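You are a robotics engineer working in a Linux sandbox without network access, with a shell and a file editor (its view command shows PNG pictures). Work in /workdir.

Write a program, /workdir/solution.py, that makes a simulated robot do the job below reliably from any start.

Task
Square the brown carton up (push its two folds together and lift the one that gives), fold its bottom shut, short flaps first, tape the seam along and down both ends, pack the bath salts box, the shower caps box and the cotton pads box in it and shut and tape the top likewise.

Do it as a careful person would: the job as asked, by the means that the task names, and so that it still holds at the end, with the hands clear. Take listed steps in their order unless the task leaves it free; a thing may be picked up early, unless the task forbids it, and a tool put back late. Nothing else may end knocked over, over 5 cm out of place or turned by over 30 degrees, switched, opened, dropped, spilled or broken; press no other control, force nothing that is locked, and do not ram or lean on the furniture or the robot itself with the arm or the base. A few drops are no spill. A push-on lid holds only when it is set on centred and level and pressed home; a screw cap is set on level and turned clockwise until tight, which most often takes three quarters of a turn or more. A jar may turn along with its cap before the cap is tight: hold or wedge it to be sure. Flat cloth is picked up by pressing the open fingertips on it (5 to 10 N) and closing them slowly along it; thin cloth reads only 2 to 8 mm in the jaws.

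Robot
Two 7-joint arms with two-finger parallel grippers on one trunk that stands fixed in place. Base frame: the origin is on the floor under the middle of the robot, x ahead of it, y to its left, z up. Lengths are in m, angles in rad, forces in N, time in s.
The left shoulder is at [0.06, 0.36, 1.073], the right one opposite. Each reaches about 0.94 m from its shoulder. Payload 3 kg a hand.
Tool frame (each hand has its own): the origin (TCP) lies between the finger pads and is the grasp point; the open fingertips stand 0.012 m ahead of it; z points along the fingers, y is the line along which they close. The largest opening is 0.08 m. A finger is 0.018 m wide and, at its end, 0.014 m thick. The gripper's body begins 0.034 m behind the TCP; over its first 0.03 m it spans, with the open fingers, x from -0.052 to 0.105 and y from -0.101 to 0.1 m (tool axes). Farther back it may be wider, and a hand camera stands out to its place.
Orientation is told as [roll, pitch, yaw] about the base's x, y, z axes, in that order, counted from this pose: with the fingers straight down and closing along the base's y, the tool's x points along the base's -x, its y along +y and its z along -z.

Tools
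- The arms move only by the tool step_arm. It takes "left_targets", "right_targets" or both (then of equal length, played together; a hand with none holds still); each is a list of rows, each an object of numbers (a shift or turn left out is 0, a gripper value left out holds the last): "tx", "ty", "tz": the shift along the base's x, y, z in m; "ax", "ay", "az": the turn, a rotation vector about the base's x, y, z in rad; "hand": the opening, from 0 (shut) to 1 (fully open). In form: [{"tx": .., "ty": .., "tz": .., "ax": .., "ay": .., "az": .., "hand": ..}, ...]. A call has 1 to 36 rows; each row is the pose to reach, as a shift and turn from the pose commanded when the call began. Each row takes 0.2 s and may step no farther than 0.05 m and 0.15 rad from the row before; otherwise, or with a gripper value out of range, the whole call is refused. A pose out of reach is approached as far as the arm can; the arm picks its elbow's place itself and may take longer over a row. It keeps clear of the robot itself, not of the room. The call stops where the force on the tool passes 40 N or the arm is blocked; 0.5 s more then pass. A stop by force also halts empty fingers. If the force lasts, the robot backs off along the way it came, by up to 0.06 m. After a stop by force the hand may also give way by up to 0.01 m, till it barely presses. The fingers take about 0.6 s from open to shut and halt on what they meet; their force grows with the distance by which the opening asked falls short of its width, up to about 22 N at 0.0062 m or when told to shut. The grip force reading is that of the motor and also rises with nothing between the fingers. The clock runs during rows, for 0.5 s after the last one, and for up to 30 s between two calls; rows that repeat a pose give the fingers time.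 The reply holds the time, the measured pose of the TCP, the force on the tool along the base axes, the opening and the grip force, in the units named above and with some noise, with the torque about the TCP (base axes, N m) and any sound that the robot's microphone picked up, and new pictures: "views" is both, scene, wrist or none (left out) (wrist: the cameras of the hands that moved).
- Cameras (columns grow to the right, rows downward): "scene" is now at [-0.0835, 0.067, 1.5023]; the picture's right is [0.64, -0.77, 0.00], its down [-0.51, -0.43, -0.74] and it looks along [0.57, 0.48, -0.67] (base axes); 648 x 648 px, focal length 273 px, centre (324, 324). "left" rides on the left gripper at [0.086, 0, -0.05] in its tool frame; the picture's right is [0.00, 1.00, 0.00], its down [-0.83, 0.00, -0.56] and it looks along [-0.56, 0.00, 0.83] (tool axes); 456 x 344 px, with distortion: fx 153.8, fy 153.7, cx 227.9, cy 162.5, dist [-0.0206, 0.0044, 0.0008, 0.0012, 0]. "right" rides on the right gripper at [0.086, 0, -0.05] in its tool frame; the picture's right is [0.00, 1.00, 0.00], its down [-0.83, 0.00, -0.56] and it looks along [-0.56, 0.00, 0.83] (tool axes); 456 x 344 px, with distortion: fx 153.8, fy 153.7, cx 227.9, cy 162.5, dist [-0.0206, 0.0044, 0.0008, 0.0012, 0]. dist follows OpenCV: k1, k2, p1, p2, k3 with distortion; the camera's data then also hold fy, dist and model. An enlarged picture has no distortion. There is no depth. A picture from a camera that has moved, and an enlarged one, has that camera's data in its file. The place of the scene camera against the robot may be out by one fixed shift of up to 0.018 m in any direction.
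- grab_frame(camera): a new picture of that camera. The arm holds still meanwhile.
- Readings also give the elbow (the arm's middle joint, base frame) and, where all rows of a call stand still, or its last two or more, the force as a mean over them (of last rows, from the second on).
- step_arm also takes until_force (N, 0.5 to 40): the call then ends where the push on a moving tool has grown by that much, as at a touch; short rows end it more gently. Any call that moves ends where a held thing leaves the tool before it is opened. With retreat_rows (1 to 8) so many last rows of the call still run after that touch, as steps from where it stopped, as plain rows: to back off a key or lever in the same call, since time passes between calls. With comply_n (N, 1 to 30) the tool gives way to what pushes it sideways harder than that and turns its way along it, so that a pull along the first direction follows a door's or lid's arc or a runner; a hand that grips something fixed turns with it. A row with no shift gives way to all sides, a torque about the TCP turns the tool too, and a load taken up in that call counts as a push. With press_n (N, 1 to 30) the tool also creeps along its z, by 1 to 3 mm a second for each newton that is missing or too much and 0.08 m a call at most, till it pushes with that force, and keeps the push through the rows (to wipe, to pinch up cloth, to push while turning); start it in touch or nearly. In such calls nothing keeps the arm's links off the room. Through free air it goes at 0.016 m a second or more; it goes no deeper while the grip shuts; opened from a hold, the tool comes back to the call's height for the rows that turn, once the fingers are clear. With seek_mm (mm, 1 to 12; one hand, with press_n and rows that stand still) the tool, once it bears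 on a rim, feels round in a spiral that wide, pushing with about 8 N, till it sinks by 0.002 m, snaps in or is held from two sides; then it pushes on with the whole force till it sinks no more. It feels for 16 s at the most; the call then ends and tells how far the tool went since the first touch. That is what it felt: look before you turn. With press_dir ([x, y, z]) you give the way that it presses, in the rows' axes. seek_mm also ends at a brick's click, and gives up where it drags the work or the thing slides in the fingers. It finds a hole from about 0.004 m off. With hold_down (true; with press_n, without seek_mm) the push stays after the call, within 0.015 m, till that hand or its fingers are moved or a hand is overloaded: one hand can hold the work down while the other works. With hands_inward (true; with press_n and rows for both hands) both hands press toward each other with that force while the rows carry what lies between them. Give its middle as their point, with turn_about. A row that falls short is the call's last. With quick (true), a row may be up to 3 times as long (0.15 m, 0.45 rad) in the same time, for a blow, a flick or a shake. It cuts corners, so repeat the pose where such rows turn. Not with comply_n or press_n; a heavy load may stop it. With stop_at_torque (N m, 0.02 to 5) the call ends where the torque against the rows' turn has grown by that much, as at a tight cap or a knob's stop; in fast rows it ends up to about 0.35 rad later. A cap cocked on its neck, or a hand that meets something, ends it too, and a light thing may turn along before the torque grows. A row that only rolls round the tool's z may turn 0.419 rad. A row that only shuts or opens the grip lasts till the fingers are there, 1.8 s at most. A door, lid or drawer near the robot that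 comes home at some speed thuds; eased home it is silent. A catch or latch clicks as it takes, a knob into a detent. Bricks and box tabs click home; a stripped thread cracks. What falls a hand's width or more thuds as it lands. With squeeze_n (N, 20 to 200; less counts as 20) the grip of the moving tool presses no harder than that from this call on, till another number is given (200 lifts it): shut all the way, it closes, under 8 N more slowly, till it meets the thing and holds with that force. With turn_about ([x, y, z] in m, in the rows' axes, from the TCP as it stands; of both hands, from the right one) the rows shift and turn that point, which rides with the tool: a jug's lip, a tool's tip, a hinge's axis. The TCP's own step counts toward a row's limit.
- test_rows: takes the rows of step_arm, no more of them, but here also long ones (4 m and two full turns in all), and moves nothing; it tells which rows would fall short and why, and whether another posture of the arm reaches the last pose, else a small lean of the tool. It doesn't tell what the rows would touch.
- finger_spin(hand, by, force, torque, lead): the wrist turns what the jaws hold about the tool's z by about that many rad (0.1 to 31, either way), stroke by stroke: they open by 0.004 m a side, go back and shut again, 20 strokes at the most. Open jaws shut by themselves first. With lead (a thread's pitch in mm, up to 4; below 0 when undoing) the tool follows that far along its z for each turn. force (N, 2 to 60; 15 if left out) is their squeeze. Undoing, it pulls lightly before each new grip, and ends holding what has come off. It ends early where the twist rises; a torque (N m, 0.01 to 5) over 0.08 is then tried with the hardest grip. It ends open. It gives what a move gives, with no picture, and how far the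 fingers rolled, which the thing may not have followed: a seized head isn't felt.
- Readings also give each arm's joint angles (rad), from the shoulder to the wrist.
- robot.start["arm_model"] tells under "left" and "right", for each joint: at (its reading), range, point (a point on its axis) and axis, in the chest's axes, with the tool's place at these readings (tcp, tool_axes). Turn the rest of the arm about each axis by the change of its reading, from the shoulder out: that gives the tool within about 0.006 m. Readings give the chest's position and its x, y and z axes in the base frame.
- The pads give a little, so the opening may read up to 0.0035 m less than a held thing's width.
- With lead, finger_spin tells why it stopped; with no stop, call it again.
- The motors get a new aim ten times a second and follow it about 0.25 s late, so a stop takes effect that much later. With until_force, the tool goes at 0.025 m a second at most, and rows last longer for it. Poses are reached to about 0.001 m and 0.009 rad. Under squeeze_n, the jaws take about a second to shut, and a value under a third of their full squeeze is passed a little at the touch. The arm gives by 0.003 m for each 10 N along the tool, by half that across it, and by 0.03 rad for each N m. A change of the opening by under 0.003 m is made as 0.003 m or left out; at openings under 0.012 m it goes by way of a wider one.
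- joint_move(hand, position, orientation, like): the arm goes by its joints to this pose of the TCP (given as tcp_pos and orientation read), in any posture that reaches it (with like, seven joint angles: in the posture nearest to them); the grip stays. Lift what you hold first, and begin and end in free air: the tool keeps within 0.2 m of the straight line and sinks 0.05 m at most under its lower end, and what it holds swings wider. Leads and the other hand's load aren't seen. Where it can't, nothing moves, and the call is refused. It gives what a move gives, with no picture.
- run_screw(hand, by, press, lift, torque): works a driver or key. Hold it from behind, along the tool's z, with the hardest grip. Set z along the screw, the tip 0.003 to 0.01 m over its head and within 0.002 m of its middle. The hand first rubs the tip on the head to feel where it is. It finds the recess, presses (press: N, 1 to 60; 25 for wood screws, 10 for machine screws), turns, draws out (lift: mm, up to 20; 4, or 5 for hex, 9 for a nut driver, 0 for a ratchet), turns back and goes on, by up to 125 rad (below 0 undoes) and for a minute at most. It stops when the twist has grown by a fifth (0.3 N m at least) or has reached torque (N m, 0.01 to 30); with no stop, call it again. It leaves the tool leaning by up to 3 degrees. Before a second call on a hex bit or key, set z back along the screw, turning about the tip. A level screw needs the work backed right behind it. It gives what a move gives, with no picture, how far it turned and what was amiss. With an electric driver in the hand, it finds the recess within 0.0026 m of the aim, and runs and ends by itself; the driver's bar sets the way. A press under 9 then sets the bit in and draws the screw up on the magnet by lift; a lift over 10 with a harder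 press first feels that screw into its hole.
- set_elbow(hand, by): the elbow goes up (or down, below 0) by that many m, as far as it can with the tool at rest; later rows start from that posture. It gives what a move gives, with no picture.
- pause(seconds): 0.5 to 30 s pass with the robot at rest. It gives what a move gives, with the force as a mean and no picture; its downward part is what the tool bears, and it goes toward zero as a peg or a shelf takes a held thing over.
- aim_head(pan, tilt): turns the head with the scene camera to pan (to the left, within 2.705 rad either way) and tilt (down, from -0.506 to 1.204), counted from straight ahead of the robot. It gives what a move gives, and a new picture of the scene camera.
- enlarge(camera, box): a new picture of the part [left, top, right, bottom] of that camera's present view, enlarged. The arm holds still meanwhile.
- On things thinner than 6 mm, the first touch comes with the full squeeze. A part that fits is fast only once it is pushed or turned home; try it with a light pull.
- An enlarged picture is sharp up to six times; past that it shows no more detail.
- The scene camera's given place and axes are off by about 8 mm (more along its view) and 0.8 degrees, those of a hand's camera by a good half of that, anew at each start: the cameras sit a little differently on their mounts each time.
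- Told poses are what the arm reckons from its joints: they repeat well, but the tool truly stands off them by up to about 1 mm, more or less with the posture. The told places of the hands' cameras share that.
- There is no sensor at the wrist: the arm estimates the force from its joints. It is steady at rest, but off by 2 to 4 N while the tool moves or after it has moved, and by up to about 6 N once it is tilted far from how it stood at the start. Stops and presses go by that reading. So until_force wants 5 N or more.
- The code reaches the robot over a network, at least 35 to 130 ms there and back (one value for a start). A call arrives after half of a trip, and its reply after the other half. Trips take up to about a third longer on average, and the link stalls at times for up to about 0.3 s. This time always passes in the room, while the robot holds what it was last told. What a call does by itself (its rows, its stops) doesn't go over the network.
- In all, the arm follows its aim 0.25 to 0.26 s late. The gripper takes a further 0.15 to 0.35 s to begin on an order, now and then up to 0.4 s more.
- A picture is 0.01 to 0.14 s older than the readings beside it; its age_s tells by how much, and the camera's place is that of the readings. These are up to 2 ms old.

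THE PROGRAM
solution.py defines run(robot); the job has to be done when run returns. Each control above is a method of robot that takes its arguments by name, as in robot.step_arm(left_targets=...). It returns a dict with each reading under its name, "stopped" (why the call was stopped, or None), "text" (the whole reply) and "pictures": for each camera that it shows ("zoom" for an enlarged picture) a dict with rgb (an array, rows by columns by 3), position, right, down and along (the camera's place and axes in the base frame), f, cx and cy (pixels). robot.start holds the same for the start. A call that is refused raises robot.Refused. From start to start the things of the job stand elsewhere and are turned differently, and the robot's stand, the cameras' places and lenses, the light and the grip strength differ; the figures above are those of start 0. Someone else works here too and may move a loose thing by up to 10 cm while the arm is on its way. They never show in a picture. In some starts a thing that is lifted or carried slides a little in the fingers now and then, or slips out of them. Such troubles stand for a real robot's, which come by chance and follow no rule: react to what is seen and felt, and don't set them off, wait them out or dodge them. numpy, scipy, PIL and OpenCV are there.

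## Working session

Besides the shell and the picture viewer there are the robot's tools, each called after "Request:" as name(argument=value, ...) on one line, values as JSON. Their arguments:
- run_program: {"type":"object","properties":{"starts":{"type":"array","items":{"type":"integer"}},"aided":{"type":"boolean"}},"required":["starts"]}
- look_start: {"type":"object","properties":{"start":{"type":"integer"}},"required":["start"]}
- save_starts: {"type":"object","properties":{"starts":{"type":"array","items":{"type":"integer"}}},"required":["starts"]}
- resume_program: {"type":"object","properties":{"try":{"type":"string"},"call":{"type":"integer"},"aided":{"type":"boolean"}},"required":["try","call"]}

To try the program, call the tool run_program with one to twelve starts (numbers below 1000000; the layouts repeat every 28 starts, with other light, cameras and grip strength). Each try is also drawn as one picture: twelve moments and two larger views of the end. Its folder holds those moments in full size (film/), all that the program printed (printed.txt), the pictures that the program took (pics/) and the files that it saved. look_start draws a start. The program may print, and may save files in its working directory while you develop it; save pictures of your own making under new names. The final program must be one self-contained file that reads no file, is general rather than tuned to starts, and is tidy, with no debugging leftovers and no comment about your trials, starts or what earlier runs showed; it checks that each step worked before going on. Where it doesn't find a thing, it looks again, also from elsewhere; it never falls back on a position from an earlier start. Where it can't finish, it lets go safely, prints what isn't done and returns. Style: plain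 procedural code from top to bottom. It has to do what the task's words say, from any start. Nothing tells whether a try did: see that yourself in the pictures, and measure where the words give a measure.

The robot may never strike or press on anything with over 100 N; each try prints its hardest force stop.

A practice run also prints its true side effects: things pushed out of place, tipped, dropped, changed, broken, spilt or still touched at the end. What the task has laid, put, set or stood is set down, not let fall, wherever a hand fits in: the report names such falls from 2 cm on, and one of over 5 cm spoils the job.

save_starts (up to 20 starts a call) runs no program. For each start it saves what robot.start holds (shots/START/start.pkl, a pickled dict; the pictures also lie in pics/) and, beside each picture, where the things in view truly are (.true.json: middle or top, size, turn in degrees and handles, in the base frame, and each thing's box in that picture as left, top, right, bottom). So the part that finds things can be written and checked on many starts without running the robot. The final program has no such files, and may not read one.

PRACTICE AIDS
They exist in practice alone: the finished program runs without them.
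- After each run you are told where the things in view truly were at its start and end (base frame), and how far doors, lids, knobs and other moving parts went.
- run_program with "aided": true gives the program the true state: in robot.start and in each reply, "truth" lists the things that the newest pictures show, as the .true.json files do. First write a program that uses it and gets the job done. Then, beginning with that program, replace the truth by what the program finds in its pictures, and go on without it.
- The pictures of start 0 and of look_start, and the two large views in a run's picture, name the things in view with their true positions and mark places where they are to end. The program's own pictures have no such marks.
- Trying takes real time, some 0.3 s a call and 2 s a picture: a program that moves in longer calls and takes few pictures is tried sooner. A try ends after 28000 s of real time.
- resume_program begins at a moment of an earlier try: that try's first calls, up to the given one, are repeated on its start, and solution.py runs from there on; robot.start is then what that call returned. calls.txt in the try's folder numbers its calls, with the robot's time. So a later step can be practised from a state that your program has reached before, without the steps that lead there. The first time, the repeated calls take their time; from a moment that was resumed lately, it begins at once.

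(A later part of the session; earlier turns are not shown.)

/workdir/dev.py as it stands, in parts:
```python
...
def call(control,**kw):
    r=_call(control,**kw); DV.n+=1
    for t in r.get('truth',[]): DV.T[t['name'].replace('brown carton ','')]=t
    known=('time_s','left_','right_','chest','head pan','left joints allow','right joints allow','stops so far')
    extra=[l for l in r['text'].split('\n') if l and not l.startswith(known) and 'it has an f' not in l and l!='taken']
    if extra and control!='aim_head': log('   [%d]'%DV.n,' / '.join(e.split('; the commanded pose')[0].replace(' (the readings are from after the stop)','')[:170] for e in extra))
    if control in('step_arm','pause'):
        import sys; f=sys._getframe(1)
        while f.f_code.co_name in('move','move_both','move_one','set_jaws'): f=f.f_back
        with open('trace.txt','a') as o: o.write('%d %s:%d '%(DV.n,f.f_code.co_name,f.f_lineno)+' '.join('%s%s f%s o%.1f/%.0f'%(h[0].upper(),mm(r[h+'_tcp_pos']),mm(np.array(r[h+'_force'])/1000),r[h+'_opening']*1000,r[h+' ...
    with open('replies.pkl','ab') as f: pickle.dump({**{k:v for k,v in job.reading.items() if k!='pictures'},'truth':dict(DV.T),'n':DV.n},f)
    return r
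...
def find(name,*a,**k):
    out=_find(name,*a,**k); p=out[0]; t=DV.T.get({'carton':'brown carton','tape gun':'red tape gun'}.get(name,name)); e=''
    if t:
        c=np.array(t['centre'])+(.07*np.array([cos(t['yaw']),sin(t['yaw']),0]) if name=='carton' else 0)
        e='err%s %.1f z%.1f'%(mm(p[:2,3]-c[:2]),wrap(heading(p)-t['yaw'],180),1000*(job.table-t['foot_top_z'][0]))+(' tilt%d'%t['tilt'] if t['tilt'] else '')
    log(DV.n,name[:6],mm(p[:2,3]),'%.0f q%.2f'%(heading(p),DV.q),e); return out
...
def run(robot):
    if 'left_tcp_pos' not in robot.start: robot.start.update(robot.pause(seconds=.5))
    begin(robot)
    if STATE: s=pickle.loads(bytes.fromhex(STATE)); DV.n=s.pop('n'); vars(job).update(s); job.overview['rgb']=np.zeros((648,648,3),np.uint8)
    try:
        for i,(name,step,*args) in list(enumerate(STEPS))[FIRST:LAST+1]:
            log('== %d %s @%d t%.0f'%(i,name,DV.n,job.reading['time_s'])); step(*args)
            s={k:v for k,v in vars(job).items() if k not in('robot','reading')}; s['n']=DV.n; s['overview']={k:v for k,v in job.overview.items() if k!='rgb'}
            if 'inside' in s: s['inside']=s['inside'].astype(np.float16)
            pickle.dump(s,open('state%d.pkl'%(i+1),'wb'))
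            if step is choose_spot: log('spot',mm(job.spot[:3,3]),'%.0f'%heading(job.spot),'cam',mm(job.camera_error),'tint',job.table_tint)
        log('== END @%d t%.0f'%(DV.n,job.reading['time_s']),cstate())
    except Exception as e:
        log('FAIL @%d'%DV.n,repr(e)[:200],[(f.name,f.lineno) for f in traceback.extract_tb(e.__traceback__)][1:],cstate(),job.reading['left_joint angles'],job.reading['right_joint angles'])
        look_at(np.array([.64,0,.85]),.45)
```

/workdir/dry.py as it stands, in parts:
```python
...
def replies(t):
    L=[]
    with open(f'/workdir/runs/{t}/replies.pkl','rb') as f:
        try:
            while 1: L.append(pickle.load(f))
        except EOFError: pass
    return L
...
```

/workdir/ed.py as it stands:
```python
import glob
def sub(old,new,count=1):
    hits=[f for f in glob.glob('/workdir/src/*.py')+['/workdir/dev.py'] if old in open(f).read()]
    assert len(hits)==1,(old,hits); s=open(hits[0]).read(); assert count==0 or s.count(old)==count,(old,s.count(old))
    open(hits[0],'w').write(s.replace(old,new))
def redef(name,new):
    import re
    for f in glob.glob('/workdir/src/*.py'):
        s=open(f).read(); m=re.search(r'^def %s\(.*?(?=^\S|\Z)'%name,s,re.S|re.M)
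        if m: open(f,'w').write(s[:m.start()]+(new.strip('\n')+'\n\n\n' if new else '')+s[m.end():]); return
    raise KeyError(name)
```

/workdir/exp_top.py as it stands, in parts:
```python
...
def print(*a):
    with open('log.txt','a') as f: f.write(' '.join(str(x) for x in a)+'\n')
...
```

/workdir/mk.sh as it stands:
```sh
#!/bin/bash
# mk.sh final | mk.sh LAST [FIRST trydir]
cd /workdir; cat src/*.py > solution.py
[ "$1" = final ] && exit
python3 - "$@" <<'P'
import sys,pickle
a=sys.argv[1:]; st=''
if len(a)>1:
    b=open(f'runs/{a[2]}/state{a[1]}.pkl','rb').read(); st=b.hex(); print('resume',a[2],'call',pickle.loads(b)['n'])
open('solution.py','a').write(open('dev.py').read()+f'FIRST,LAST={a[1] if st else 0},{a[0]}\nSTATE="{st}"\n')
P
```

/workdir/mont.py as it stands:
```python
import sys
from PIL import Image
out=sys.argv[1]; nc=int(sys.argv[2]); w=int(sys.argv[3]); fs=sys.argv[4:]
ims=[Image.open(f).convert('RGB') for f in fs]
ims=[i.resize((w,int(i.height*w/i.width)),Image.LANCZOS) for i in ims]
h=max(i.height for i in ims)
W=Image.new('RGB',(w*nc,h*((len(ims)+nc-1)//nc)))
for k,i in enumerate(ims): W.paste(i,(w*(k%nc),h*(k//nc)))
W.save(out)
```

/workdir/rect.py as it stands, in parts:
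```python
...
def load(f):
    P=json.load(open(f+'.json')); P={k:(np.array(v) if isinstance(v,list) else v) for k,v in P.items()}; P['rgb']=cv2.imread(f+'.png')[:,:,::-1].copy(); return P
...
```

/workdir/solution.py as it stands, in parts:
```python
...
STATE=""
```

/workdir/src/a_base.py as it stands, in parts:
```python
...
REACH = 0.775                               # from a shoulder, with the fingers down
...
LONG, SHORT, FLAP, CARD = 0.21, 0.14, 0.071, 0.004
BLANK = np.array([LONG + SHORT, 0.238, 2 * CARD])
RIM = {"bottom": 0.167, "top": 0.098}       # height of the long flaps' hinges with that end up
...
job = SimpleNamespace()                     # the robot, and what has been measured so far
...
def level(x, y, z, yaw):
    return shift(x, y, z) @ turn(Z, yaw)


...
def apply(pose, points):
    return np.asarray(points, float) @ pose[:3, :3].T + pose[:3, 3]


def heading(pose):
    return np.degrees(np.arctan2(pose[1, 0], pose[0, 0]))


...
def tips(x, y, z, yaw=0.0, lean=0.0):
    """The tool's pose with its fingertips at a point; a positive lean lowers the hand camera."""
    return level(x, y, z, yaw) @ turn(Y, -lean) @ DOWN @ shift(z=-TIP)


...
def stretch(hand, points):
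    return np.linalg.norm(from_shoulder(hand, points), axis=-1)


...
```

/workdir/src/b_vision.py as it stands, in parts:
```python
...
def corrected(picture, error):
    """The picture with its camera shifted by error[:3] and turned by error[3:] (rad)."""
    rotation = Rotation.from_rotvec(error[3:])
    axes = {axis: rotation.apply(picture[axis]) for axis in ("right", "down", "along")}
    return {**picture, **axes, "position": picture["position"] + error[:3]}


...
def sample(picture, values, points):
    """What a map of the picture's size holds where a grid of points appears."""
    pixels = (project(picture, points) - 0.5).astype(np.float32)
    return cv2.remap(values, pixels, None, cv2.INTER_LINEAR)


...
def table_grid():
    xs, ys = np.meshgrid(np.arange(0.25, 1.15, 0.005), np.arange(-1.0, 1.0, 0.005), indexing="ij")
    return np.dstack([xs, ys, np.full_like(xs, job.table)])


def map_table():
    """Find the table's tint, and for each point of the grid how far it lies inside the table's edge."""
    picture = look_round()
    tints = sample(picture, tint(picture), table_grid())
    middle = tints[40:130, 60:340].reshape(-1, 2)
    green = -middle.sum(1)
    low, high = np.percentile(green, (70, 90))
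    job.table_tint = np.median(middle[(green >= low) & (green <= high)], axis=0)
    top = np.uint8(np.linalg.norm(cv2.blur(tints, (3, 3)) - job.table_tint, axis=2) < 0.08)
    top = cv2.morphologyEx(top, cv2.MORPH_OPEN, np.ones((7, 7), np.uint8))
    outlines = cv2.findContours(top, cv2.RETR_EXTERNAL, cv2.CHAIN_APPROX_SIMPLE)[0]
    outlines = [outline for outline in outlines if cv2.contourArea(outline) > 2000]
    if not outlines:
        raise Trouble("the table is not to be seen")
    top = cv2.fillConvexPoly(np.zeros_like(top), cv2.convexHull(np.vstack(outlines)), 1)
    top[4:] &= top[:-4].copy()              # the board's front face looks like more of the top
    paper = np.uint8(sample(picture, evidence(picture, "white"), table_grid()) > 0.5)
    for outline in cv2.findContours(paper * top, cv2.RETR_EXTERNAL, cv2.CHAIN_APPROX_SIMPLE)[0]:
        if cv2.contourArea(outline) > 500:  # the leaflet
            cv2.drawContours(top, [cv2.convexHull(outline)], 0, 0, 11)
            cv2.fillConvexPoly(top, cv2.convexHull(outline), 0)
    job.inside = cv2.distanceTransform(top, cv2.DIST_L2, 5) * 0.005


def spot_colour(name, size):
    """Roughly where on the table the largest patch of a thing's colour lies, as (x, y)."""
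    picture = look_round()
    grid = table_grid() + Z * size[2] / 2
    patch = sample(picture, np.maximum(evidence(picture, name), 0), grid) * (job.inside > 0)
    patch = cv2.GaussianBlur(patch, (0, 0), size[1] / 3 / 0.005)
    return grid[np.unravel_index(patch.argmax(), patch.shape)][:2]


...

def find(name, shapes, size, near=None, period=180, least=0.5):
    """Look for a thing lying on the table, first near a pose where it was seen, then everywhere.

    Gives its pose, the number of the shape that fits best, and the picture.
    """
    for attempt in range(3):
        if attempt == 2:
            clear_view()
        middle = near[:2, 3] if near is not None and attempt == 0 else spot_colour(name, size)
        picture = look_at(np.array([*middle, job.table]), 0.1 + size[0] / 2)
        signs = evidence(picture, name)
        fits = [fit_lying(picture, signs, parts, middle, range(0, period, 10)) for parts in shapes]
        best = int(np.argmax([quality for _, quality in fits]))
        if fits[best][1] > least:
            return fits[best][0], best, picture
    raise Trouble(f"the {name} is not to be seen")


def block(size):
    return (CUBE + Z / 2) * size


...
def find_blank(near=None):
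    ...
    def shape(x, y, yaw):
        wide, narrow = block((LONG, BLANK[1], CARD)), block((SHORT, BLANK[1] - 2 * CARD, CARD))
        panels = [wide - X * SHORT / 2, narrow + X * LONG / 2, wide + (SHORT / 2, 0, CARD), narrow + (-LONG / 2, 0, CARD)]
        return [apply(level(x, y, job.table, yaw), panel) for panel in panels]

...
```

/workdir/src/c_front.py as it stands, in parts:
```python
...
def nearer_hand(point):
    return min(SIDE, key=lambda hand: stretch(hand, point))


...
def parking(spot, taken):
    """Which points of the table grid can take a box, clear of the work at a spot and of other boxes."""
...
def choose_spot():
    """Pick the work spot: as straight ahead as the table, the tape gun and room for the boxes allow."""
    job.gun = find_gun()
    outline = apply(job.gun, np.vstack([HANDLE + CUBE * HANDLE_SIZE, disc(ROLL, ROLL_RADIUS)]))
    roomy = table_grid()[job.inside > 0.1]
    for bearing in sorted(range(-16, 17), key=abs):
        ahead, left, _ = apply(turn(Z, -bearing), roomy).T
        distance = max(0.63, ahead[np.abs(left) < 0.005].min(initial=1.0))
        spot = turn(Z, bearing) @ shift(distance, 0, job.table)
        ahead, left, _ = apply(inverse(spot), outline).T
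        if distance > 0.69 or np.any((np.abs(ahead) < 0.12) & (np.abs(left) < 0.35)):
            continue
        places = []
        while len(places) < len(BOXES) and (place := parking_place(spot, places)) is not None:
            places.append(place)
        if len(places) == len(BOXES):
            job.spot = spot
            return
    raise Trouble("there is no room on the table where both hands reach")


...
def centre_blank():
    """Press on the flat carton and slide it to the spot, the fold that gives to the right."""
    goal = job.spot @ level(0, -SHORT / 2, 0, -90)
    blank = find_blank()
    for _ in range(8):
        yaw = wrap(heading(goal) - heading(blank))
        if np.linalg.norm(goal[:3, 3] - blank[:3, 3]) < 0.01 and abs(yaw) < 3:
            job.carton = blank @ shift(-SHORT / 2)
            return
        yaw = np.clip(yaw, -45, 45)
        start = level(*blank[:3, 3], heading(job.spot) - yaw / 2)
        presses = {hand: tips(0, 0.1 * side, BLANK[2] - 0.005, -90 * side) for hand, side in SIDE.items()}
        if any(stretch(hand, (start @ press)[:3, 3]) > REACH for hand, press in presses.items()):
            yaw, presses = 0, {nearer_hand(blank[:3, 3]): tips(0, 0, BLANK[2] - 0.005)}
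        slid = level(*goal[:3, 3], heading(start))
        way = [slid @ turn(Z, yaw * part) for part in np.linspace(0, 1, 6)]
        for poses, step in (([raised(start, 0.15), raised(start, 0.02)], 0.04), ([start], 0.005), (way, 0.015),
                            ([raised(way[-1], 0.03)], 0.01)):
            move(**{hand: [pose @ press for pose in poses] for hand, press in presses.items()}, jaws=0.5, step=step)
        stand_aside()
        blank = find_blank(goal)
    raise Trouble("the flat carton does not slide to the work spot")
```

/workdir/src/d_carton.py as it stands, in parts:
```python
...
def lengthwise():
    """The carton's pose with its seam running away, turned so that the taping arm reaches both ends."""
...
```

Request:
run_program(starts=[14,4,15,27], aided=true)

```text
start 14: the program ran to its end; ended at 188 s after 120 calls; force stops 0; side effects: none; picture: runs/043_start14/film.png
truly, at the start (base frame, m): brown carton middle [0.659, -0.011, 0.733], turned -91.0 degrees; bath salts box middle [0.495, 0.181, 0.756], turned -110.0 degrees; brown carton inside top [0.617, -0.01, 0.805], turned -91.0 degrees; shower caps box middle [0.786, 0.263, 0.747], turned 165.0 degrees; cotton pads box middle [0.651, 0.192, 0.758], turned 157.0 degrees; brown carton back bottom flap middle [0.574, -0.15, 0.742], turned to 0.0 degrees (shut 90.0, open 0.0); brown carton back wall middle [0.658, -0.151, 0.742], turned to 178.0 degrees (shut 90.0, open 0.0); brown carton back top flap middle [0.741, -0.152, 0.742], turned to 0.0 degrees (shut 90.0, open 0.0); brown carton front bottom flap middle [0.575, -0.01, 0.733], turned to 0.0 degrees (shut 90.0, open 0.0); brown carton left bottom flap middle [0.579, 0.025, 0.739], turned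 to 0.0 degrees (shut 90.0, open 0.0); brown carton left wall middle [0.659, 0.024, 0.739], turned to 2.0 degrees (shut 90.0, open 0.0); brown carton front top flap middle [0.743, -0.012, 0.733], turned to 0.0 degrees (shut 90.0, open 0.0); brown carton left top flap middle [0.739, 0.024, 0.739], turned to 0.0 degrees (shut 90.0, open 0.0); red tape gun middle [0.761, -0.449, 0.76], turned 25.0 degrees
truly, at the end (base frame, m): brown carton middle [0.632, 0.001, 0.733], turned -91.0 degrees; bath salts box middle [0.549, 0.401, 0.756], turned 0.0 degrees; brown carton inside top [0.589, 0.001, 0.805], turned -91.0 degrees; shower caps box middle [0.603, 0.3, 0.747], turned 180.0 degrees; cotton pads box middle [0.592, 0.5, 0.758], turned 180.0 degrees; brown carton right bottom flap middle [0.55, -0.174, 0.736], turned to -0.0 degrees (shut 90.0, open 0.0); brown carton back bottom flap middle [0.546, -0.139, 0.742], turned to 0.0 degrees (shut 90.0, open 0.0); red tape gun middle [0.761, -0.449, 0.76], turned 25.0 degrees; brown carton back wall middle [0.63, -0.139, 0.742], turned to 178.0 degrees (shut 90.0, open 0.0)
truly, parts that move: brown carton back bottom flap turns from 90 (shut) to 0 (open) degrees: 0 at the start, 0 to 0 on the way, 0 at the end; brown carton back wall turns from 90 (shut) to 0 (open) degrees: 178 at the start, 178 to 178 on the way, 178 at the end; brown carton back top flap turns from 90 (shut) to 0 (open) degrees: 0 at the start, 0 to 0 on the way, 0 at the end; brown carton front bottom flap turns from 90 (shut) to 0 (open) degrees: 0 at the start, 0 to 0 on the way, 0 at the end; brown carton left bottom flap turns from 90 (shut) to 0 (open) degrees: 0 at the start, 0 to 0 on the way, 0 at the end; brown carton left wall turns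 from 90 (shut) to 0 (open) degrees: 2 at the start, 2 to 2 on the way, 2 at the end; brown carton front top flap turns from 90 (shut) to 0 (open) degrees: 0 at the start, 0 to 0 on the way, 0 at the end; brown carton left top flap turns from 90 (shut) to 0 (open) degrees: 0 at the start, 0 to 0 on the way, 0 at the end

start 4: the program ran to its end; ended at 70 s after 60 calls; force stops 0; side effects: none; picture: runs/043_start4/film.png
truly, at the start (base frame, m): bath salts box middle [0.608, -0.108, 0.757], turned -98.0 degrees; brown carton inside top [0.637, -0.318, 0.806], turned -115.0 degrees; shower caps box middle [0.728, -0.003, 0.748], turned 4.0 degrees; cotton pads box middle [0.849, -0.218, 0.759], turned 169.0 degrees; brown carton back bottom flap middle [0.539, -0.427, 0.743], turned to 0.0 degrees (shut 90.0, open 0.0); brown carton right bottom flap middle [0.528, -0.46, 0.737], turned to -0.0 degrees (shut 90.0, open 0.0); brown carton front bottom flap middle [0.599, -0.3, 0.734], turned to 0.0 degrees (shut 90.0, open 0.0); brown carton back wall middle [0.615, -0.463, 0.743], turned to 178.0 degrees (shut 90.0, open 0.0); brown carton left bottom flap middle [0.617, -0.27, 0.741], turned to 0.0 degrees (shut 90.0, open 0.0); brown carton left wall middle [0.69, -0.304, 0.741], turned to 2.0 degrees (shut 90.0, open 0.0); brown carton back top flap middle [0.691, -0.498, 0.743], turned to 0.0 degrees (shut 90.0, open 0.0); brown carton left top flap middle [0.762, -0.338, 0.741], turned to 0.0 degrees (shut 90.0, open 0.0)
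truly, at the end (base frame, m): bath salts box middle [0.595, 0.24, 0.757], turned -8.0 degrees; brown carton inside top [0.637, -0.318, 0.806], turned -115.0 degrees; shower caps box middle [0.705, 0.22, 0.748], turned -7.0 degrees; cotton pads box middle [0.849, -0.218, 0.759], turned 169.0 degrees; brown carton right bottom flap middle [0.528, -0.46, 0.737], turned to -0.0 degrees (shut 90.0, open 0.0); brown carton back bottom flap middle [0.539, -0.427, 0.743], turned to 0.0 degrees (shut 90.0, open 0.0); brown carton back wall middle [0.615, -0.463, 0.743], turned to 178.0 degrees (shut 90.0, open 0.0); red tape gun middle [0.611, -0.705, 0.761], turned -10.0 degrees
truly, parts that move: brown carton back bottom flap turns from 90 (shut) to 0 (open) degrees: 0 at the start, 0 to 0 on the way, 0 at the end; brown carton right bottom flap turns from 90 (shut) to 0 (open) degrees: -0 at the start, -0 to -0 on the way, -0 at the end; brown carton front bottom flap turns from 90 (shut) to 0 (open) degrees: 0 at the start, 0 to 0 on the way, 0 at the end; brown carton back wall turns from 90 (shut) to 0 (open) degrees: 178 at the start, 178 to 178 on the way, 178 at the end; brown carton left bottom flap turns from 90 (shut) to 0 (open) degrees: 0 at the start, 0 to 0 on the way, 0 at the end; brown carton left wall turns from 90 (shut) to 0 (open) degrees: 2 at the start, 2 to 2 on the way, 2 at the end; brown carton back top flap turns from 90 (shut) to 0 (open) degrees: 0 at the start, 0 to 0 on the way, 0 at the end; brown carton left top flap turns from 90 (shut) to 0 (open) degrees: 0 at the start, 0 to 0 on the way, 0 at the end

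start 15: the program ran to its end; ended at 28 s after 25 calls; force stops 0; side effects: none; picture: runs/043_start15/film.png
truly, at the start (base frame, m): bath salts box middle [0.757, 0.215, 0.768], turned -137.0 degrees; brown carton inside top [0.676, -0.204, 0.817], turned -100.0 degrees; shower caps box middle [0.691, 0.049, 0.759], turned 39.0 degrees; cotton pads box middle [0.867, -0.006, 0.77], turned -70.0 degrees; brown carton back bottom flap middle [0.612, -0.335, 0.754], turned to 0.0 degrees (shut 90.0, open 0.0); brown carton back wall middle [0.694, -0.349, 0.754], turned to 178.0 degrees (shut 90.0, open 0.0); brown carton front bottom flap middle [0.635, -0.197, 0.745], turned to 0.0 degrees (shut 90.0, open 0.0); brown carton left bottom flap middle [0.645, -0.163, 0.751], turned to 0.0 degrees (shut 90.0, open 0.0); brown carton back top flap middle [0.777, -0.363, 0.754], turned to 0.0 degrees (shut 90.0, open 0.0); brown carton left wall middle [0.723, -0.177, 0.751], turned to 2.0 degrees (shut 90.0, open 0.0); brown carton front top flap middle [0.8, -0.225, 0.745], turned to 0.0 degrees (shut 90.0, open 0.0); brown carton left top flap middle [0.802, -0.19, 0.751], turned to 0.0 degrees (shut 90.0, open 0.0)
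truly, at the end (base frame, m): bath salts box middle [0.757, 0.215, 0.768], turned -137.0 degrees; brown carton inside top [0.676, -0.204, 0.817], turned -100.0 degrees; shower caps box middle [0.691, 0.049, 0.759], turned 39.0 degrees; cotton pads box middle [0.867, -0.006, 0.77], turned -70.0 degrees; brown carton right bottom flap middle [0.61, -0.37, 0.748], turned to -0.0 degrees (shut 90.0, open 0.0)
truly, parts that move: brown carton back bottom flap turns from 90 (shut) to 0 (open) degrees: 0 at the start, 0 to 0 on the way, 0 at the end; brown carton back wall turns from 90 (shut) to 0 (open) degrees: 178 at the start, 178 to 178 on the way, 178 at the end; brown carton front bottom flap turns from 90 (shut) to 0 (open) degrees: 0 at the start, 0 to 0 on the way, 0 at the end; brown carton left bottom flap turns from 90 (shut) to 0 (open) degrees: 0 at the start, 0 to 0 on the way, 0 at the end; brown carton back top flap turns from 90 (shut) to 0 (open) degrees: 0 at the start, 0 to 0 on the way, 0 at the end; brown carton left wall turns from 90 (shut) to 0 (open) degrees: 2 at the start, 2 to 2 on the way, 2 at the end; brown carton front top flap turns from 90 (shut) to 0 (open) degrees: 0 at the start, 0 to 0 on the way, 0 at the end; brown carton left top flap turns from 90 (shut) to 0 (open) degrees: 0 at the start, 0 to 0 on the way, 0 at the end

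start 27: the program ran to its end; ended at 33 s after 25 calls; force stops 0; side effects: none; picture: runs/043_start27/film.png
truly, at the start (base frame, m): brown carton middle [0.619, 0.12, 0.733], turned -75.0 degrees; bath salts box middle [0.531, 0.281, 0.756], turned 95.0 degrees; brown carton inside top [0.578, 0.11, 0.805], turned -75.0 degrees; shower caps box middle [0.59, 0.505, 0.747], turned -15.0 degrees; cotton pads box middle [0.418, 0.32, 0.758], turned 135.0 degrees; brown carton back wall middle [0.654, -0.015, 0.742], turned to 178.0 degrees (shut 90.0, open 0.0); brown carton back bottom flap middle [0.573, -0.036, 0.742], turned to 0.0 degrees (shut 90.0, open 0.0); brown carton back top flap middle [0.735, 0.006, 0.742], turned to 0.0 degrees (shut 90.0, open 0.0); brown carton front bottom flap middle [0.538, 0.099, 0.733], turned to 0.0 degrees (shut 90.0, open 0.0); brown carton left wall middle [0.61, 0.154, 0.739], turned to 2.0 degrees (shut 90.0, open 0.0); brown carton left bottom flap middle [0.533, 0.134, 0.739], turned to 0.0 degrees (shut 90.0, open 0.0); brown carton front top flap middle [0.7, 0.141, 0.733], turned to 0.0 degrees (shut 90.0, open 0.0); brown carton left top flap middle [0.687, 0.174, 0.739], turned to 0.0 degrees (shut 90.0, open 0.0); red tape gun middle [0.758, -0.242, 0.76], turned 25.0 degrees; leaflet middle [0.993, 0.145, 0.864], turned -75.0 degrees
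truly, at the end (base frame, m): brown carton middle [0.619, 0.12, 0.733], turned -75.0 degrees; bath salts box middle [0.531, 0.281, 0.756], turned 95.0 degrees; brown carton inside top [0.578, 0.11, 0.805], turned -75.0 degrees; shower caps box middle [0.59, 0.505, 0.747], turned -15.0 degrees; cotton pads box middle [0.418, 0.32, 0.758], turned 135.0 degrees
truly, parts that move: brown carton back wall turns from 90 (shut) to 0 (open) degrees: 178 at the start, 178 to 178 on the way, 178 at the end; brown carton back bottom flap turns from 90 (shut) to 0 (open) degrees: 0 at the start, 0 to 0 on the way, 0 at the end; brown carton back top flap turns from 90 (shut) to 0 (open) degrees: 0 at the start, 0 to 0 on the way, 0 at the end; brown carton front bottom flap turns from 90 (shut) to 0 (open) degrees: 0 at the start, 0 to 0 on the way, 0 at the end; brown carton left wall turns from 90 (shut) to 0 (open) degrees: 2 at the start, 2 to 2 on the way, 2 at the end; brown carton left bottom flap turns from 90 (shut) to 0 (open) degrees: 0 at the start, 0 to 0 on the way, 0 at the end; brown carton front top flap turns from 90 (shut) to 0 (open) degrees: 0 at the start, 0 to 0 on the way, 0 at the end; brown carton left top flap turns from 90 (shut) to 0 (open) degrees: 0 at the start, 0 to 0 on the way, 0 at the end
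```

```bash
cd /workdir; for s in 14 4 15 27; do echo "-- $s"; grep -v "as much as" runs/043_start$s/log.txt | cut -c1-230 | tail -$([ $s = 14 ] && echo 26 || echo 4); done; grep open_bl runs/043_start14/trace.txt | head -4 | cut -c1-130
```

```text
-- 14
== 2 choose a work spot @22 t30
24 tape g (756,-445) 25 q0.96 err(-5,4) 0.1 z5.4
spot (630,0,736) 0 cam (4,3,-13,-11,-16,3) tint [-0.102 -0.241]
== 3 move the boxes aside @24 t30
26 bath s (493,180) 70 q0.71 err(-2,-1) 0.3 z5.4
28 shower (782,263) 166 q0.71 err(-4,0) 0.5 z5.4
30 cotton (648,192) 158 q0.78 err(-3,0) 1.0 z5.4
32 bath s (492,180) 70 q0.71 err(-3,-1) 0.4 z5.4
42 bath s (547,399) 1 q0.73 err(-2,-2) 0.7 z5.4
44 cotton (648,191) 158 q0.80 err(-3,-1) 0.8 z5.4
48 cotton (607,156) 159 q0.78 err(-3,0) 0.3 z5.4
50 cotton (606,155) 159 q0.80 err(-4,-1) 0.1 z5.4
60 cotton (589,498) 0 q0.81 err(-3,-2) 0.5 z5.4
62 shower (782,262) 165 q0.70 err(-4,-1) 0.3 z5.4
72 shower (600,299) 1 q0.69 err(-3,-1) 0.7 z5.4
== 4 slide the flat carton to the spot @72 t93
74 carton (659,-80) 91 q0.96 err(1,1) 1.6 z5.4
80 carton (633,-70) 91 q0.96 err(1,0) 1.8 z5.4
== 5 square the carton up @80 t107
87 carton (633,-59) 91 q0.96 err(0,1) 0.7 z5.4
93 carton (632,-69) 91 q0.96 err(0,0) 1.1 z5.4
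100 carton (631,-58) 91 q0.96 err(0,0) 1.2 z5.4
106 carton (631,-69) 91 q0.96 err(0,0) 1.8 z5.4
113 carton (631,-58) 91 q0.96 err(0,0) 1.1 z5.4
119 carton (631,-69) 91 q0.96 err(0,0) 1.8 z5.4
FAIL @119 Trouble("the carton's folds cannot be taken") [('square_up', 705)] w178 b:0,0,0,0 t:0,-,0,0 [0.527, -0.396, -0.527, 2.384, -0.218, 1.112, 0.138] [0.012, -0.339, -0.054, 2.386, -0.017, 1.096, -0.033]
-- 4
32 bath s (606,-107) 82 q0.62 err(-2,1) -0.2 z5.2
42 bath s (592,240) 172 q0.64 err(-3,0) 0.1 z5.2
44 shower (724,-4) 3 q0.67 err(-4,-1) -0.6 z5.2
FAIL @59 Trouble('the shower caps box is not to be seen') [('make_room', 628), ('find_box', 370), ('find', 1083), ('find', 357)] w178 b:0,0,0,0 t:0,-,0,0 [0.202, -0.567, -0.599, 2.423, -0.326, 1.222, -0.202] [-0.354, -0.466, -0.11
-- 15
21 carton (706,-280) 82 q0.96 err(0,0) 1.8 z4.5
== 2 choose a work spot @22 t27
24 tape g (864,-586) -3 q0.96 err(-6,5) 0.2 z4.5
FAIL @24 Trouble('there is no room on the table where both hands reach') [('choose_spot', 558)] w178 b:0,0,0,0 t:0,-,0,0 [-0.185, -0.48, -0.265, 2.433, -0.131, 1.176, -0.372] [-0.209, -0.476, -0.246, 2.431, -0.122, 1.176, -0.379]
-- 27
21 carton (636,52) 106 q0.96 err(-1,0) 0.8 z5.4
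== 2 choose a work spot @22 t32
24 tape g (752,-240) 25 q0.95 err(-6,2) -0.4 z5.4
FAIL @24 Trouble('there is no room on the table where both hands reach') [('choose_spot', 558)] w178 b:0,0,0,0 t:0,-,0,0 [-0.454, -0.464, -0.026, 2.436, -0.01, 1.168, -0.476] [0.079, -0.525, -0.494, 2.423, -0.26, 1.204, -0.262]
81 open_blank:679 L(632,126,771) f(0,-1,2) o32.4/0 R(632,-267,771) f(-1,0,-1) o32.0/0 w178 b:0,0,0,0 t:0,-,0,0
82 open_blank:680 L(632,126,750) f(0,0,2) o32.4/0 R(632,-267,751) f(2,0,1) o32.0/0 w178 b:0,0,0,0 t:0,-,0,0
83 open_blank:682 L(633,114,750) f(0,1,1) o32.4/0 R(632,-254,752) f(1,0,0) o32.0/0 w178 b:0,0,0,0 t:0,-,0,0
84 open_blank:683 L(633,102,752) f(-1,4,5) o32.4/0 R(632,-244,754) f(0,-5,0) o32.0/0 w178 b:0,0,0,0 t:0,-,0,0
```

```bash
cd /workdir && cat > plan.py <<'E'
import sys,pickle,glob
from rect import load
exec(''.join(open(f).read() for f in sorted(glob.glob('/workdir/src/*.py'))))
ims=[]
for d in sys.argv[1:]:
    vars(job).update(pickle.load(open(d+'/state2.pkl','rb')))
    T=None
    with open(d+'/replies.pkl','rb') as f:
        for i in range(job.n+2): T=pickle.load(f)['truth']
    job.table=T['brown carton']['foot_top_z'][0]
    P=corrected(load(sorted(glob.glob(d+'/pics/*scene.png'))[4][:-4]),job.camera_error); look_round=lambda:P; map_table()
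    t=T['red tape gun']; find_gun=lambda:level(*t['centre'],t['yaw'])
    im=sample(P,P['rgb'],table_grid()); im[job.inside==0]//=2
    try:
        choose_spot(); im[parking(job.spot,[])]=(160,160,40); txt='r%.2f b%d/%d'%(np.linalg.norm(job.spot[:2,3]),round(heading(job.spot)),round(heading(lengthwise())))
        px=lambda p:np.int32((p[...,1::-1]-(-1,.25))/.005)
        cv2.polylines(im,[cv2.convexHull(px(apply(job.spot@level(0,-.07,0,-90),block(BLANK))))],True,(255,0,0))
    except Trouble as e: txt='none'
    im=im[::-1,::-1][:,50:370].copy(); cv2.putText(im,d.split('start')[1]+' '+txt,(5,170),0,.6,(255,255,255),2); ims.append(im)
ims+=[ims[0]*0]*(-len(ims)%4)
cv2.imwrite('/workdir/pics/m.png',np.vstack([np.hstack(ims[i:i+4]) for i in range(0,len(ims),4)])[...,::-1])
E
python3 plan.py runs/043_* && python3 mont.py pics/n.png 4 320 runs/043_start4/fit_05[4-9].jpg && python3 mont.py pics/m.png 1 1280 pics/n.png pics/m.png
```

```text
(no output)
```

View /workdir/pics/m.png

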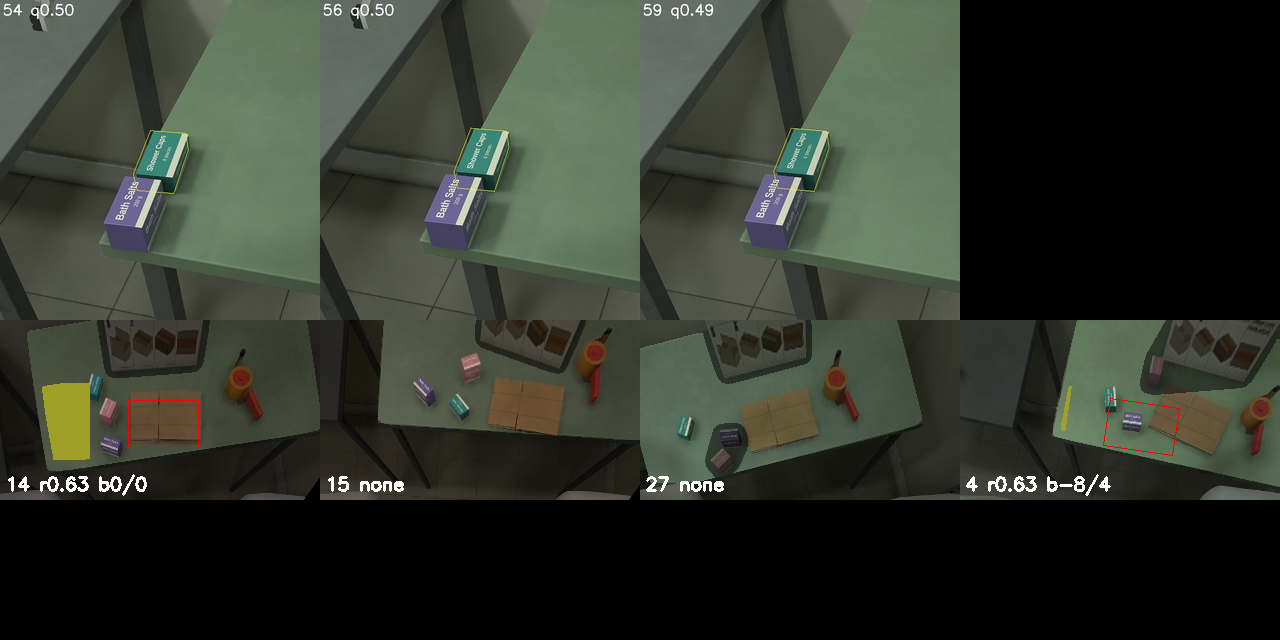

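```bash
cd /workdir && python3 - <<'E'
from ed import *
sub('0.238, 2 * CARD])','0.238, 0.013])     # folded flat')
sub('''wide + (SHORT / 2, 0, CARD), narrow + (-LONG / 2, 0, CARD)]''','''
                  wide + (SHORT / 2, 0, BLANK[2] - CARD), narrow + (-LONG / 2, 0, BLANK[2] / 2)]''')
sub('narrow + X * LONG / 2, \n','narrow + (LONG / 2, 0, CARD / 2),\n')
sub('''    for outline in cv2.findContours(paper * top,''','''    paper = cv2.morphologyEx(paper * top, cv2.MORPH_OPEN, np.ones((3, 3), np.uint8))
    paper = cv2.morphologyEx(paper, cv2.MORPH_CLOSE, np.ones((5, 5), np.uint8))
    job.top = top.copy()
    for outline in cv2.findContours(paper,''')
sub('if cv2.contourArea(outline) > 500:  #','if cv2.contourArea(outline) > 1000: #')
sub('* (job.inside > 0)','* job.top')
sub('least=0.5)','least=0.35)')
sub('tips(0, 0.1 * side, BLANK[2] - 0.005,','tips(0, 0.1 * side, BLANK[2] - 0.006 - 0.001 * side,')
sub('job.inside > 0.1]','job.inside > 0.09]')
sub('''        if distance > 0.69 or np.any((np.abs(ahead) < 0.12) & (np.abs(left) < 0.35)):
            continue
''','''        far_flap, far_box = apply(spot, np.outer((0.072, 0.041), X))
        if stretch(nearer_hand(far_flap), far_flap) > REACH + 0.015 or stretch("left", far_box) > REACH + 0.015:
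            continue
        if np.any((np.abs(ahead) < 0.12) & (np.abs(left) < 0.35)):
            continue
''')
sub("s['inside']=s['inside'].astype(np.float16)","s['inside']=s['inside'].astype(np.float16)")
E
python3 - <<'E'
s=open('/workdir/mk.sh').read().replace("st=b.hex()","st=__import__('zlib').compress(b).hex()"); open('/workdir/mk.sh','w').write(s)
s=open('/workdir/dev.py').read().replace("pickle.loads(bytes.fromhex(STATE))","pickle.loads(__import__('zlib').decompress(bytes.fromhex(STATE)))").replace("if extra and control!='aim_head'","extra=['touch' if 'as much as was asked' in e else e for e in extra]\n    if extra and control!='aim_head'"); open('/workdir/dev.py','w').write(s)
s=open('/workdir/plan.py').read().replace("    im=im[::-1,::-1]","    print(d[9:],txt,end='; ')\n    im=im[::-1,::-1]"); open('/workdir/plan.py','w').write(s)
E
python3 plan.py runs/043_*; ./mk.sh 14
```

```text
start14 r0.63 b0/0; start15 r0.69 b0/-10; start27 r0.63 b15/-3; start4 r0.63 b-8/4; 
```

Request:
run_program(starts=[14,4,15,27], aided=true)

```text
start 14: the program ran to its end; ended at 664 s after 299 calls; force stops 0; side effects: none; picture: runs/044_start14/film.png
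truly, at the start (base frame, m): brown carton middle [0.659, -0.011, 0.733], turned -91.0 degrees; bath salts box middle [0.495, 0.181, 0.756], turned -110.0 degrees; brown carton inside top [0.617, -0.01, 0.805], turned -91.0 degrees; shower caps box middle [0.786, 0.263, 0.747], turned 165.0 degrees; cotton pads box middle [0.651, 0.192, 0.758], turned 157.0 degrees; brown carton back bottom flap middle [0.574, -0.15, 0.742], turned to 0.0 degrees (shut 90.0, open 0.0); brown carton back wall middle [0.658, -0.151, 0.742], turned to 178.0 degrees (shut 90.0, open 0.0); brown carton back top flap middle [0.741, -0.152, 0.742], turned to 0.0 degrees (shut 90.0, open 0.0); brown carton front bottom flap middle [0.575, -0.01, 0.733], turned to 0.0 degrees (shut 90.0, open 0.0); brown carton left bottom flap middle [0.579, 0.025, 0.739], turned to 0.0 degrees (shut 90.0, open 0.0); brown carton left wall middle [0.659, 0.024, 0.739], turned to 2.0 degrees (shut 90.0, open 0.0); brown carton front top flap middle [0.743, -0.012, 0.733], turned to 0.0 degrees (shut 90.0, open 0.0); brown carton left top flap middle [0.739, 0.024, 0.739], turned to 0.0 degrees (shut 90.0, open 0.0); red tape gun middle [0.761, -0.449, 0.76], turned 25.0 degrees
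truly, at the end (base frame, m): brown carton middle [0.637, -0.071, 0.781], turned -180.0 degrees; bath salts box middle [0.686, 0.001, 0.763], turned 0.0 degrees; brown carton inside top [0.636, 0.001, 0.739], turned -180.0 degrees; shower caps box middle [0.685, 0.001, 0.804], turned 180.0 degrees; cotton pads box middle [0.591, -0.001, 0.765], turned 1.0 degrees; red tape gun middle [0.761, -0.446, 0.76], turned 24.0 degrees; brown carton back top flap middle [0.629, 0.037, 0.829], turned to 90.3 degrees (shut 90.0, open 0.0); brown carton front top flap middle [0.636, -0.035, 0.829], turned to 90.3 degrees (shut 90.0, open 0.0)
truly, parts that move: brown carton back bottom flap turns from 90 (shut) to 0 (open) degrees: 0 at the start, 0 to 90.3 on the way, 90 at the end; brown carton back wall turns from 90 (shut) to 0 (open) degrees: 178 at the start, 45 to 178 on the way, 92.7 at the end; brown carton back top flap turns from 90 (shut) to 0 (open) degrees: 0 at the start, -88.7 to 90.3 on the way, 90.3 at the end; brown carton front bottom flap turns from 90 (shut) to 0 (open) degrees: 0 at the start, 0 to 90.3 on the way, 90 at the end; brown carton left bottom flap turns from 90 (shut) to 0 (open) degrees: 0 at the start, 0 to 149.2 on the way, 89.7 at the end; brown carton left wall turns from 90 (shut) to 0 (open) degrees: 2 at the start, 2 to 135 on the way, 87.3 at the end; brown carton front top flap turns from 90 (shut) to 0 (open) degrees: 0 at the start, -88.1 to 90.3 on the way, 90.3 at the end; brown carton left top flap turns from 90 (shut) to 0 (open) degrees: 0 at the start, 0 to 93.5 on the way, 89.9 at the end

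start 4: the program ran to its end; ended at 154 s after 100 calls; force stops 1, the hardest at 45 N; side effects: supply carton right is still touched; supply carton left is still touched; picture: runs/044_start4/film.png
truly, at the start (base frame, m): bath salts box middle [0.608, -0.108, 0.757], turned -98.0 degrees; brown carton inside top [0.637, -0.318, 0.806], turned -115.0 degrees; shower caps box middle [0.728, -0.003, 0.748], turned 4.0 degrees; cotton pads box middle [0.849, -0.218, 0.759], turned 169.0 degrees; brown carton back bottom flap middle [0.539, -0.427, 0.743], turned to 0.0 degrees (shut 90.0, open 0.0); brown carton right bottom flap middle [0.528, -0.46, 0.737], turned to -0.0 degrees (shut 90.0, open 0.0); brown carton front bottom flap middle [0.599, -0.3, 0.734], turned to 0.0 degrees (shut 90.0, open 0.0); brown carton back wall middle [0.615, -0.463, 0.743], turned to 178.0 degrees (shut 90.0, open 0.0); brown carton left bottom flap middle [0.617, -0.27, 0.741], turned to 0.0 degrees (shut 90.0, open 0.0); brown carton left wall middle [0.69, -0.304, 0.741], turned to 2.0 degrees (shut 90.0, open 0.0); brown carton back top flap middle [0.691, -0.498, 0.743], turned to 0.0 degrees (shut 90.0, open 0.0); brown carton left top flap middle [0.762, -0.338, 0.741], turned to 0.0 degrees (shut 90.0, open 0.0)
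truly, at the end (base frame, m): brown carton middle [0.63, -0.074, 0.738], turned -99.0 degrees; bath salts box middle [0.601, 0.246, 0.757], turned -8.0 degrees; brown carton inside top [0.588, -0.067, 0.809], turned -99.0 degrees; shower caps box middle [0.709, 0.226, 0.748], turned -8.0 degrees; cotton pads box middle [0.815, 0.196, 0.759], turned 172.0 degrees; brown carton right wall middle [0.604, -0.237, 0.776], turned to 32.2 degrees (shut 90.0, open 0.0); brown carton left wall middle [0.637, -0.028, 0.778], turned to 32.2 degrees (shut 90.0, open 0.0); brown carton right top flap middle [0.683, -0.25, 0.777], turned to -0.0 degrees (shut 90.0, open 0.0); brown carton right bottom flap middle [0.525, -0.225, 0.776], turned to -0.0 degrees (shut 90.0, open 0.0); brown carton left top flap middle [0.716, -0.04, 0.779], turned to 0.0 degrees (shut 90.0, open 0.0); brown carton back wall middle [0.611, -0.191, 0.817], turned to 147.8 degrees (shut 90.0, open 0.0); brown carton left bottom flap middle [0.558, -0.015, 0.778], turned to 0.0 degrees (shut 90.0, open 0.0); brown carton back top flap middle [0.694, -0.204, 0.818], turned to 0.0 degrees (shut 90.0, open 0.0); brown carton back bottom flap middle [0.528, -0.178, 0.816], turned to 0.0 degrees (shut 90.0, open 0.0); brown carton front bottom flap middle [0.547, -0.061, 0.737], turned to 0.4 degrees (shut 90.0, open 0.0); red tape gun middle [0.611, -0.705, 0.761], turned -10.0 degrees
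truly, parts that move: brown carton back bottom flap turns from 90 (shut) to 0 (open) degrees: 0 at the start, 0 to 0 on the way, 0 at the end; brown carton right bottom flap turns from 90 (shut) to 0 (open) degrees: -0 at the start, -0 to -0 on the way, -0 at the end; brown carton front bottom flap turns from 90 (shut) to 0 (open) degrees: 0 at the start, 0 to 0.4 on the way, 0.4 at the end; brown carton back wall turns from 90 (shut) to 0 (open) degrees: 178 at the start, 146 to 178 on the way, 147.8 at the end; brown carton left bottom flap turns from 90 (shut) to 0 (open) degrees: 0 at the start, 0 to 0 on the way, 0 at the end; brown carton left wall turns from 90 (shut) to 0 (open) degrees: 2 at the start, 2 to 34 on the way, 32.2 at the end; brown carton back top flap turns from 90 (shut) to 0 (open) degrees: 0 at the start, 0 to 0 on the way, 0 at the end; brown carton left top flap turns from 90 (shut) to 0 (open) degrees: 0 at the start, 0 to 0 on the way, 0 at the end

start 15: the program ran to its end; ended at 89 s after 64 calls; force stops 0; side effects: none; picture: runs/044_start15/film.png
truly, at the start (base frame, m): bath salts box middle [0.757, 0.215, 0.768], turned -137.0 degrees; brown carton inside top [0.676, -0.204, 0.817], turned -100.0 degrees; shower caps box middle [0.691, 0.049, 0.759], turned 39.0 degrees; cotton pads box middle [0.867, -0.006, 0.77], turned -70.0 degrees; brown carton back bottom flap middle [0.612, -0.335, 0.754], turned to 0.0 degrees (shut 90.0, open 0.0); brown carton back wall middle [0.694, -0.349, 0.754], turned to 178.0 degrees (shut 90.0, open 0.0); brown carton front bottom flap middle [0.635, -0.197, 0.745], turned to 0.0 degrees (shut 90.0, open 0.0); brown carton left bottom flap middle [0.645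, -0.163, 0.751], turned to 0.0 degrees (shut 90.0, open 0.0); brown carton back top flap middle [0.777, -0.363, 0.754], turned to 0.0 degrees (shut 90.0, open 0.0); brown carton left wall middle [0.723, -0.177, 0.751], turned to 2.0 degrees (shut 90.0, open 0.0); brown carton front top flap middle [0.8, -0.225, 0.745], turned to 0.0 degrees (shut 90.0, open 0.0); brown carton left top flap middle [0.802, -0.19, 0.751], turned to 0.0 degrees (shut 90.0, open 0.0)
truly, at the end (base frame, m): bath salts box middle [0.706, 0.3, 0.768], turned 180.0 degrees; brown carton inside top [0.676, -0.204, 0.817], turned -100.0 degrees; shower caps box middle [0.666, 0.401, 0.759], turned 0.0 degrees; cotton pads box middle [0.92, 0.061, 0.77], turned -71.0 degrees; brown carton left top flap middle [0.802, -0.19, 0.751], turned to 0.0 degrees (shut 90.0, open 0.0); brown carton left wall middle [0.724, -0.177, 0.751], turned to 2.0 degrees (shut 90.0, open 0.0); brown carton front top flap middle [0.8, -0.225, 0.745], turned to 0.0 degrees (shut 90.0, open 0.0); brown carton back bottom flap middle [0.612, -0.335, 0.754], turned to 0.0 degrees (shut 90.0, open 0.0); brown carton right bottom flap middle [0.61, -0.37, 0.748], turned to -0.0 degrees (shut 90.0, open 0.0); brown carton back wall middle [0.694, -0.349, 0.754], turned to 178.0 degrees (shut 90.0, open 0.0); leaflet middle [1.059, -0.282, 0.876], turned -109.0 degrees; brown carton left bottom flap middle [0.645, -0.163, 0.751], turned to 0.0 degrees (shut 90.0, open 0.0); brown carton front bottom flap middle [0.635, -0.197, 0.745], turned to 0.0 degrees (shut 90.0, open 0.0); brown carton back top flap middle [0.777, -0.363, 0.754], turned to 0.0 degrees (shut 90.0, open 0.0)
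truly, parts that move: brown carton back bottom flap turns from 90 (shut) to 0 (open) degrees: 0 at the start, 0 to 0 on the way, 0 at the end; brown carton back wall turns from 90 (shut) to 0 (open) degrees: 178 at the start, 178 to 178 on the way, 178 at the end; brown carton front bottom flap turns from 90 (shut) to 0 (open) degrees: 0 at the start, 0 to 0 on the way, 0 at the end; brown carton left bottom flap turns from 90 (shut) to 0 (open) degrees: 0 at the start, 0 to 0 on the way, 0 at the end; brown carton back top flap turns from 90 (shut) to 0 (open) degrees: 0 at the start, 0 to 0 on the way, 0 at the end; brown carton left wall turns from 90 (shut) to 0 (open) degrees: 2 at the start, 2 to 2 on the way, 2 at the end; brown carton front top flap turns from 90 (shut) to 0 (open) degrees: 0 at the start, 0 to 0 on the way, 0 at the end; brown carton left top flap turns from 90 (shut) to 0 (open) degrees: 0 at the start, 0 to 0 on the way, 0 at the end

start 27: the program ran to its end; ended at 103 s after 75 calls; force stops 1, the hardest at 54 N; side effects: supply carton left is still touched; supply carton right is still touched; supply carton back is still touched; picture: runs/044_start27/film.png
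truly, at the start (base frame, m): brown carton middle [0.619, 0.12, 0.733], turned -75.0 degrees; bath salts box middle [0.531, 0.281, 0.756], turned 95.0 degrees; brown carton inside top [0.578, 0.11, 0.805], turned -75.0 degrees; shower caps box middle [0.59, 0.505, 0.747], turned -15.0 degrees; cotton pads box middle [0.418, 0.32, 0.758], turned 135.0 degrees; brown carton back wall middle [0.654, -0.015, 0.742], turned to 178.0 degrees (shut 90.0, open 0.0); brown carton back bottom flap middle [0.573, -0.036, 0.742], turned to 0.0 degrees (shut 90.0, open 0.0); brown carton back top flap middle [0.735, 0.006, 0.742], turned to 0.0 degrees (shut 90.0, open 0.0); brown carton front bottom flap middle [0.538, 0.099, 0.733], turned to 0.0 degrees (shut 90.0, open 0.0); brown carton left wall middle [0.61, 0.154, 0.739], turned to 2.0 degrees (shut 90.0, open 0.0); brown carton left bottom flap middle [0.533, 0.134, 0.739], turned to 0.0 degrees (shut 90.0, open 0.0); brown carton front top flap middle [0.7, 0.141, 0.733], turned to 0.0 degrees (shut 90.0, open 0.0); brown carton left top flap middle [0.687, 0.174, 0.739], turned to 0.0 degrees (shut 90.0, open 0.0); red tape gun middle [0.758, -0.242, 0.76], turned 25.0 degrees; leaflet middle [0.993, 0.145, 0.864], turned -75.0 degrees
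truly, at the end (base frame, m): brown carton middle [0.609, 0.163, 0.738], turned -75.0 degrees; bath salts box middle [0.45, 0.65, 0.756], turned -165.0 degrees; brown carton inside top [0.569, 0.149, 0.81], turned -75.0 degrees; shower caps box middle [0.59, 0.505, 0.747], turned -15.0 degrees; cotton pads box middle [0.449, 0.535, 0.758], turned -165.0 degrees; brown carton right wall middle [0.642, 0.041, 0.802], turned to 76.6 degrees (shut 90.0, open 0.0); brown carton left wall middle [0.586, 0.247, 0.813], turned to 76.6 degrees (shut 90.0, open 0.0); brown carton right top flap middle [0.719, 0.062, 0.802], turned to -0.0 degrees (shut 90.0, open 0.0); brown carton right bottom flap middle [0.565, 0.021, 0.802], turned to -0.0 degrees (shut 90.0, open 0.0); brown carton left top flap middle [0.663, 0.268, 0.813], turned to 0.0 degrees (shut 90.0, open 0.0); brown carton left bottom flap middle [0.509, 0.226, 0.813], turned to 0.0 degrees (shut 90.0, open 0.0); brown carton back wall middle [0.619, 0.125, 0.877], turned to 103.4 degrees (shut 90.0, open 0.0); brown carton front top flap middle [0.69, 0.185, 0.739], turned to 0.1 degrees (shut 90.0, open 0.0); brown carton back top flap middle [0.7, 0.147, 0.877], turned to 0.0 degrees (shut 90.0, open 0.0); brown carton front bottom flap middle [0.528, 0.141, 0.738], turned to 0.1 degrees (shut 90.0, open 0.0); brown carton back bottom flap middle [0.538, 0.104, 0.876], turned to 0.0 degrees (shut 90.0, open 0.0)
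truly, parts that move: brown carton back wall turns from 90 (shut) to 0 (open) degrees: 178 at the start, 103.4 to 178 on the way, 103.4 at the end; brown carton back bottom flap turns from 90 (shut) to 0 (open) degrees: 0 at the start, 0 to 0 on the way, 0 at the end; brown carton back top flap turns from 90 (shut) to 0 (open) degrees: 0 at the start, 0 to 0 on the way, 0 at the end; brown carton front bottom flap turns from 90 (shut) to 0 (open) degrees: 0 at the start, 0 to 0.1 on the way, 0.1 at the end; brown carton left wall turns from 90 (shut) to 0 (open) degrees: 2 at the start, 2 to 76.6 on the way, 76.6 at the end; brown carton left bottom flap turns from 90 (shut) to 0 (open) degrees: 0 at the start, 0 to 0 on the way, 0 at the end; brown carton front top flap turns from 90 (shut) to 0 (open) degrees: 0 at the start, 0 to 0.1 on the way, 0.1 at the end; brown carton left top flap turns from 90 (shut) to 0 (open) degrees: 0 at the start, 0 to 0 on the way, 0 at the end
```

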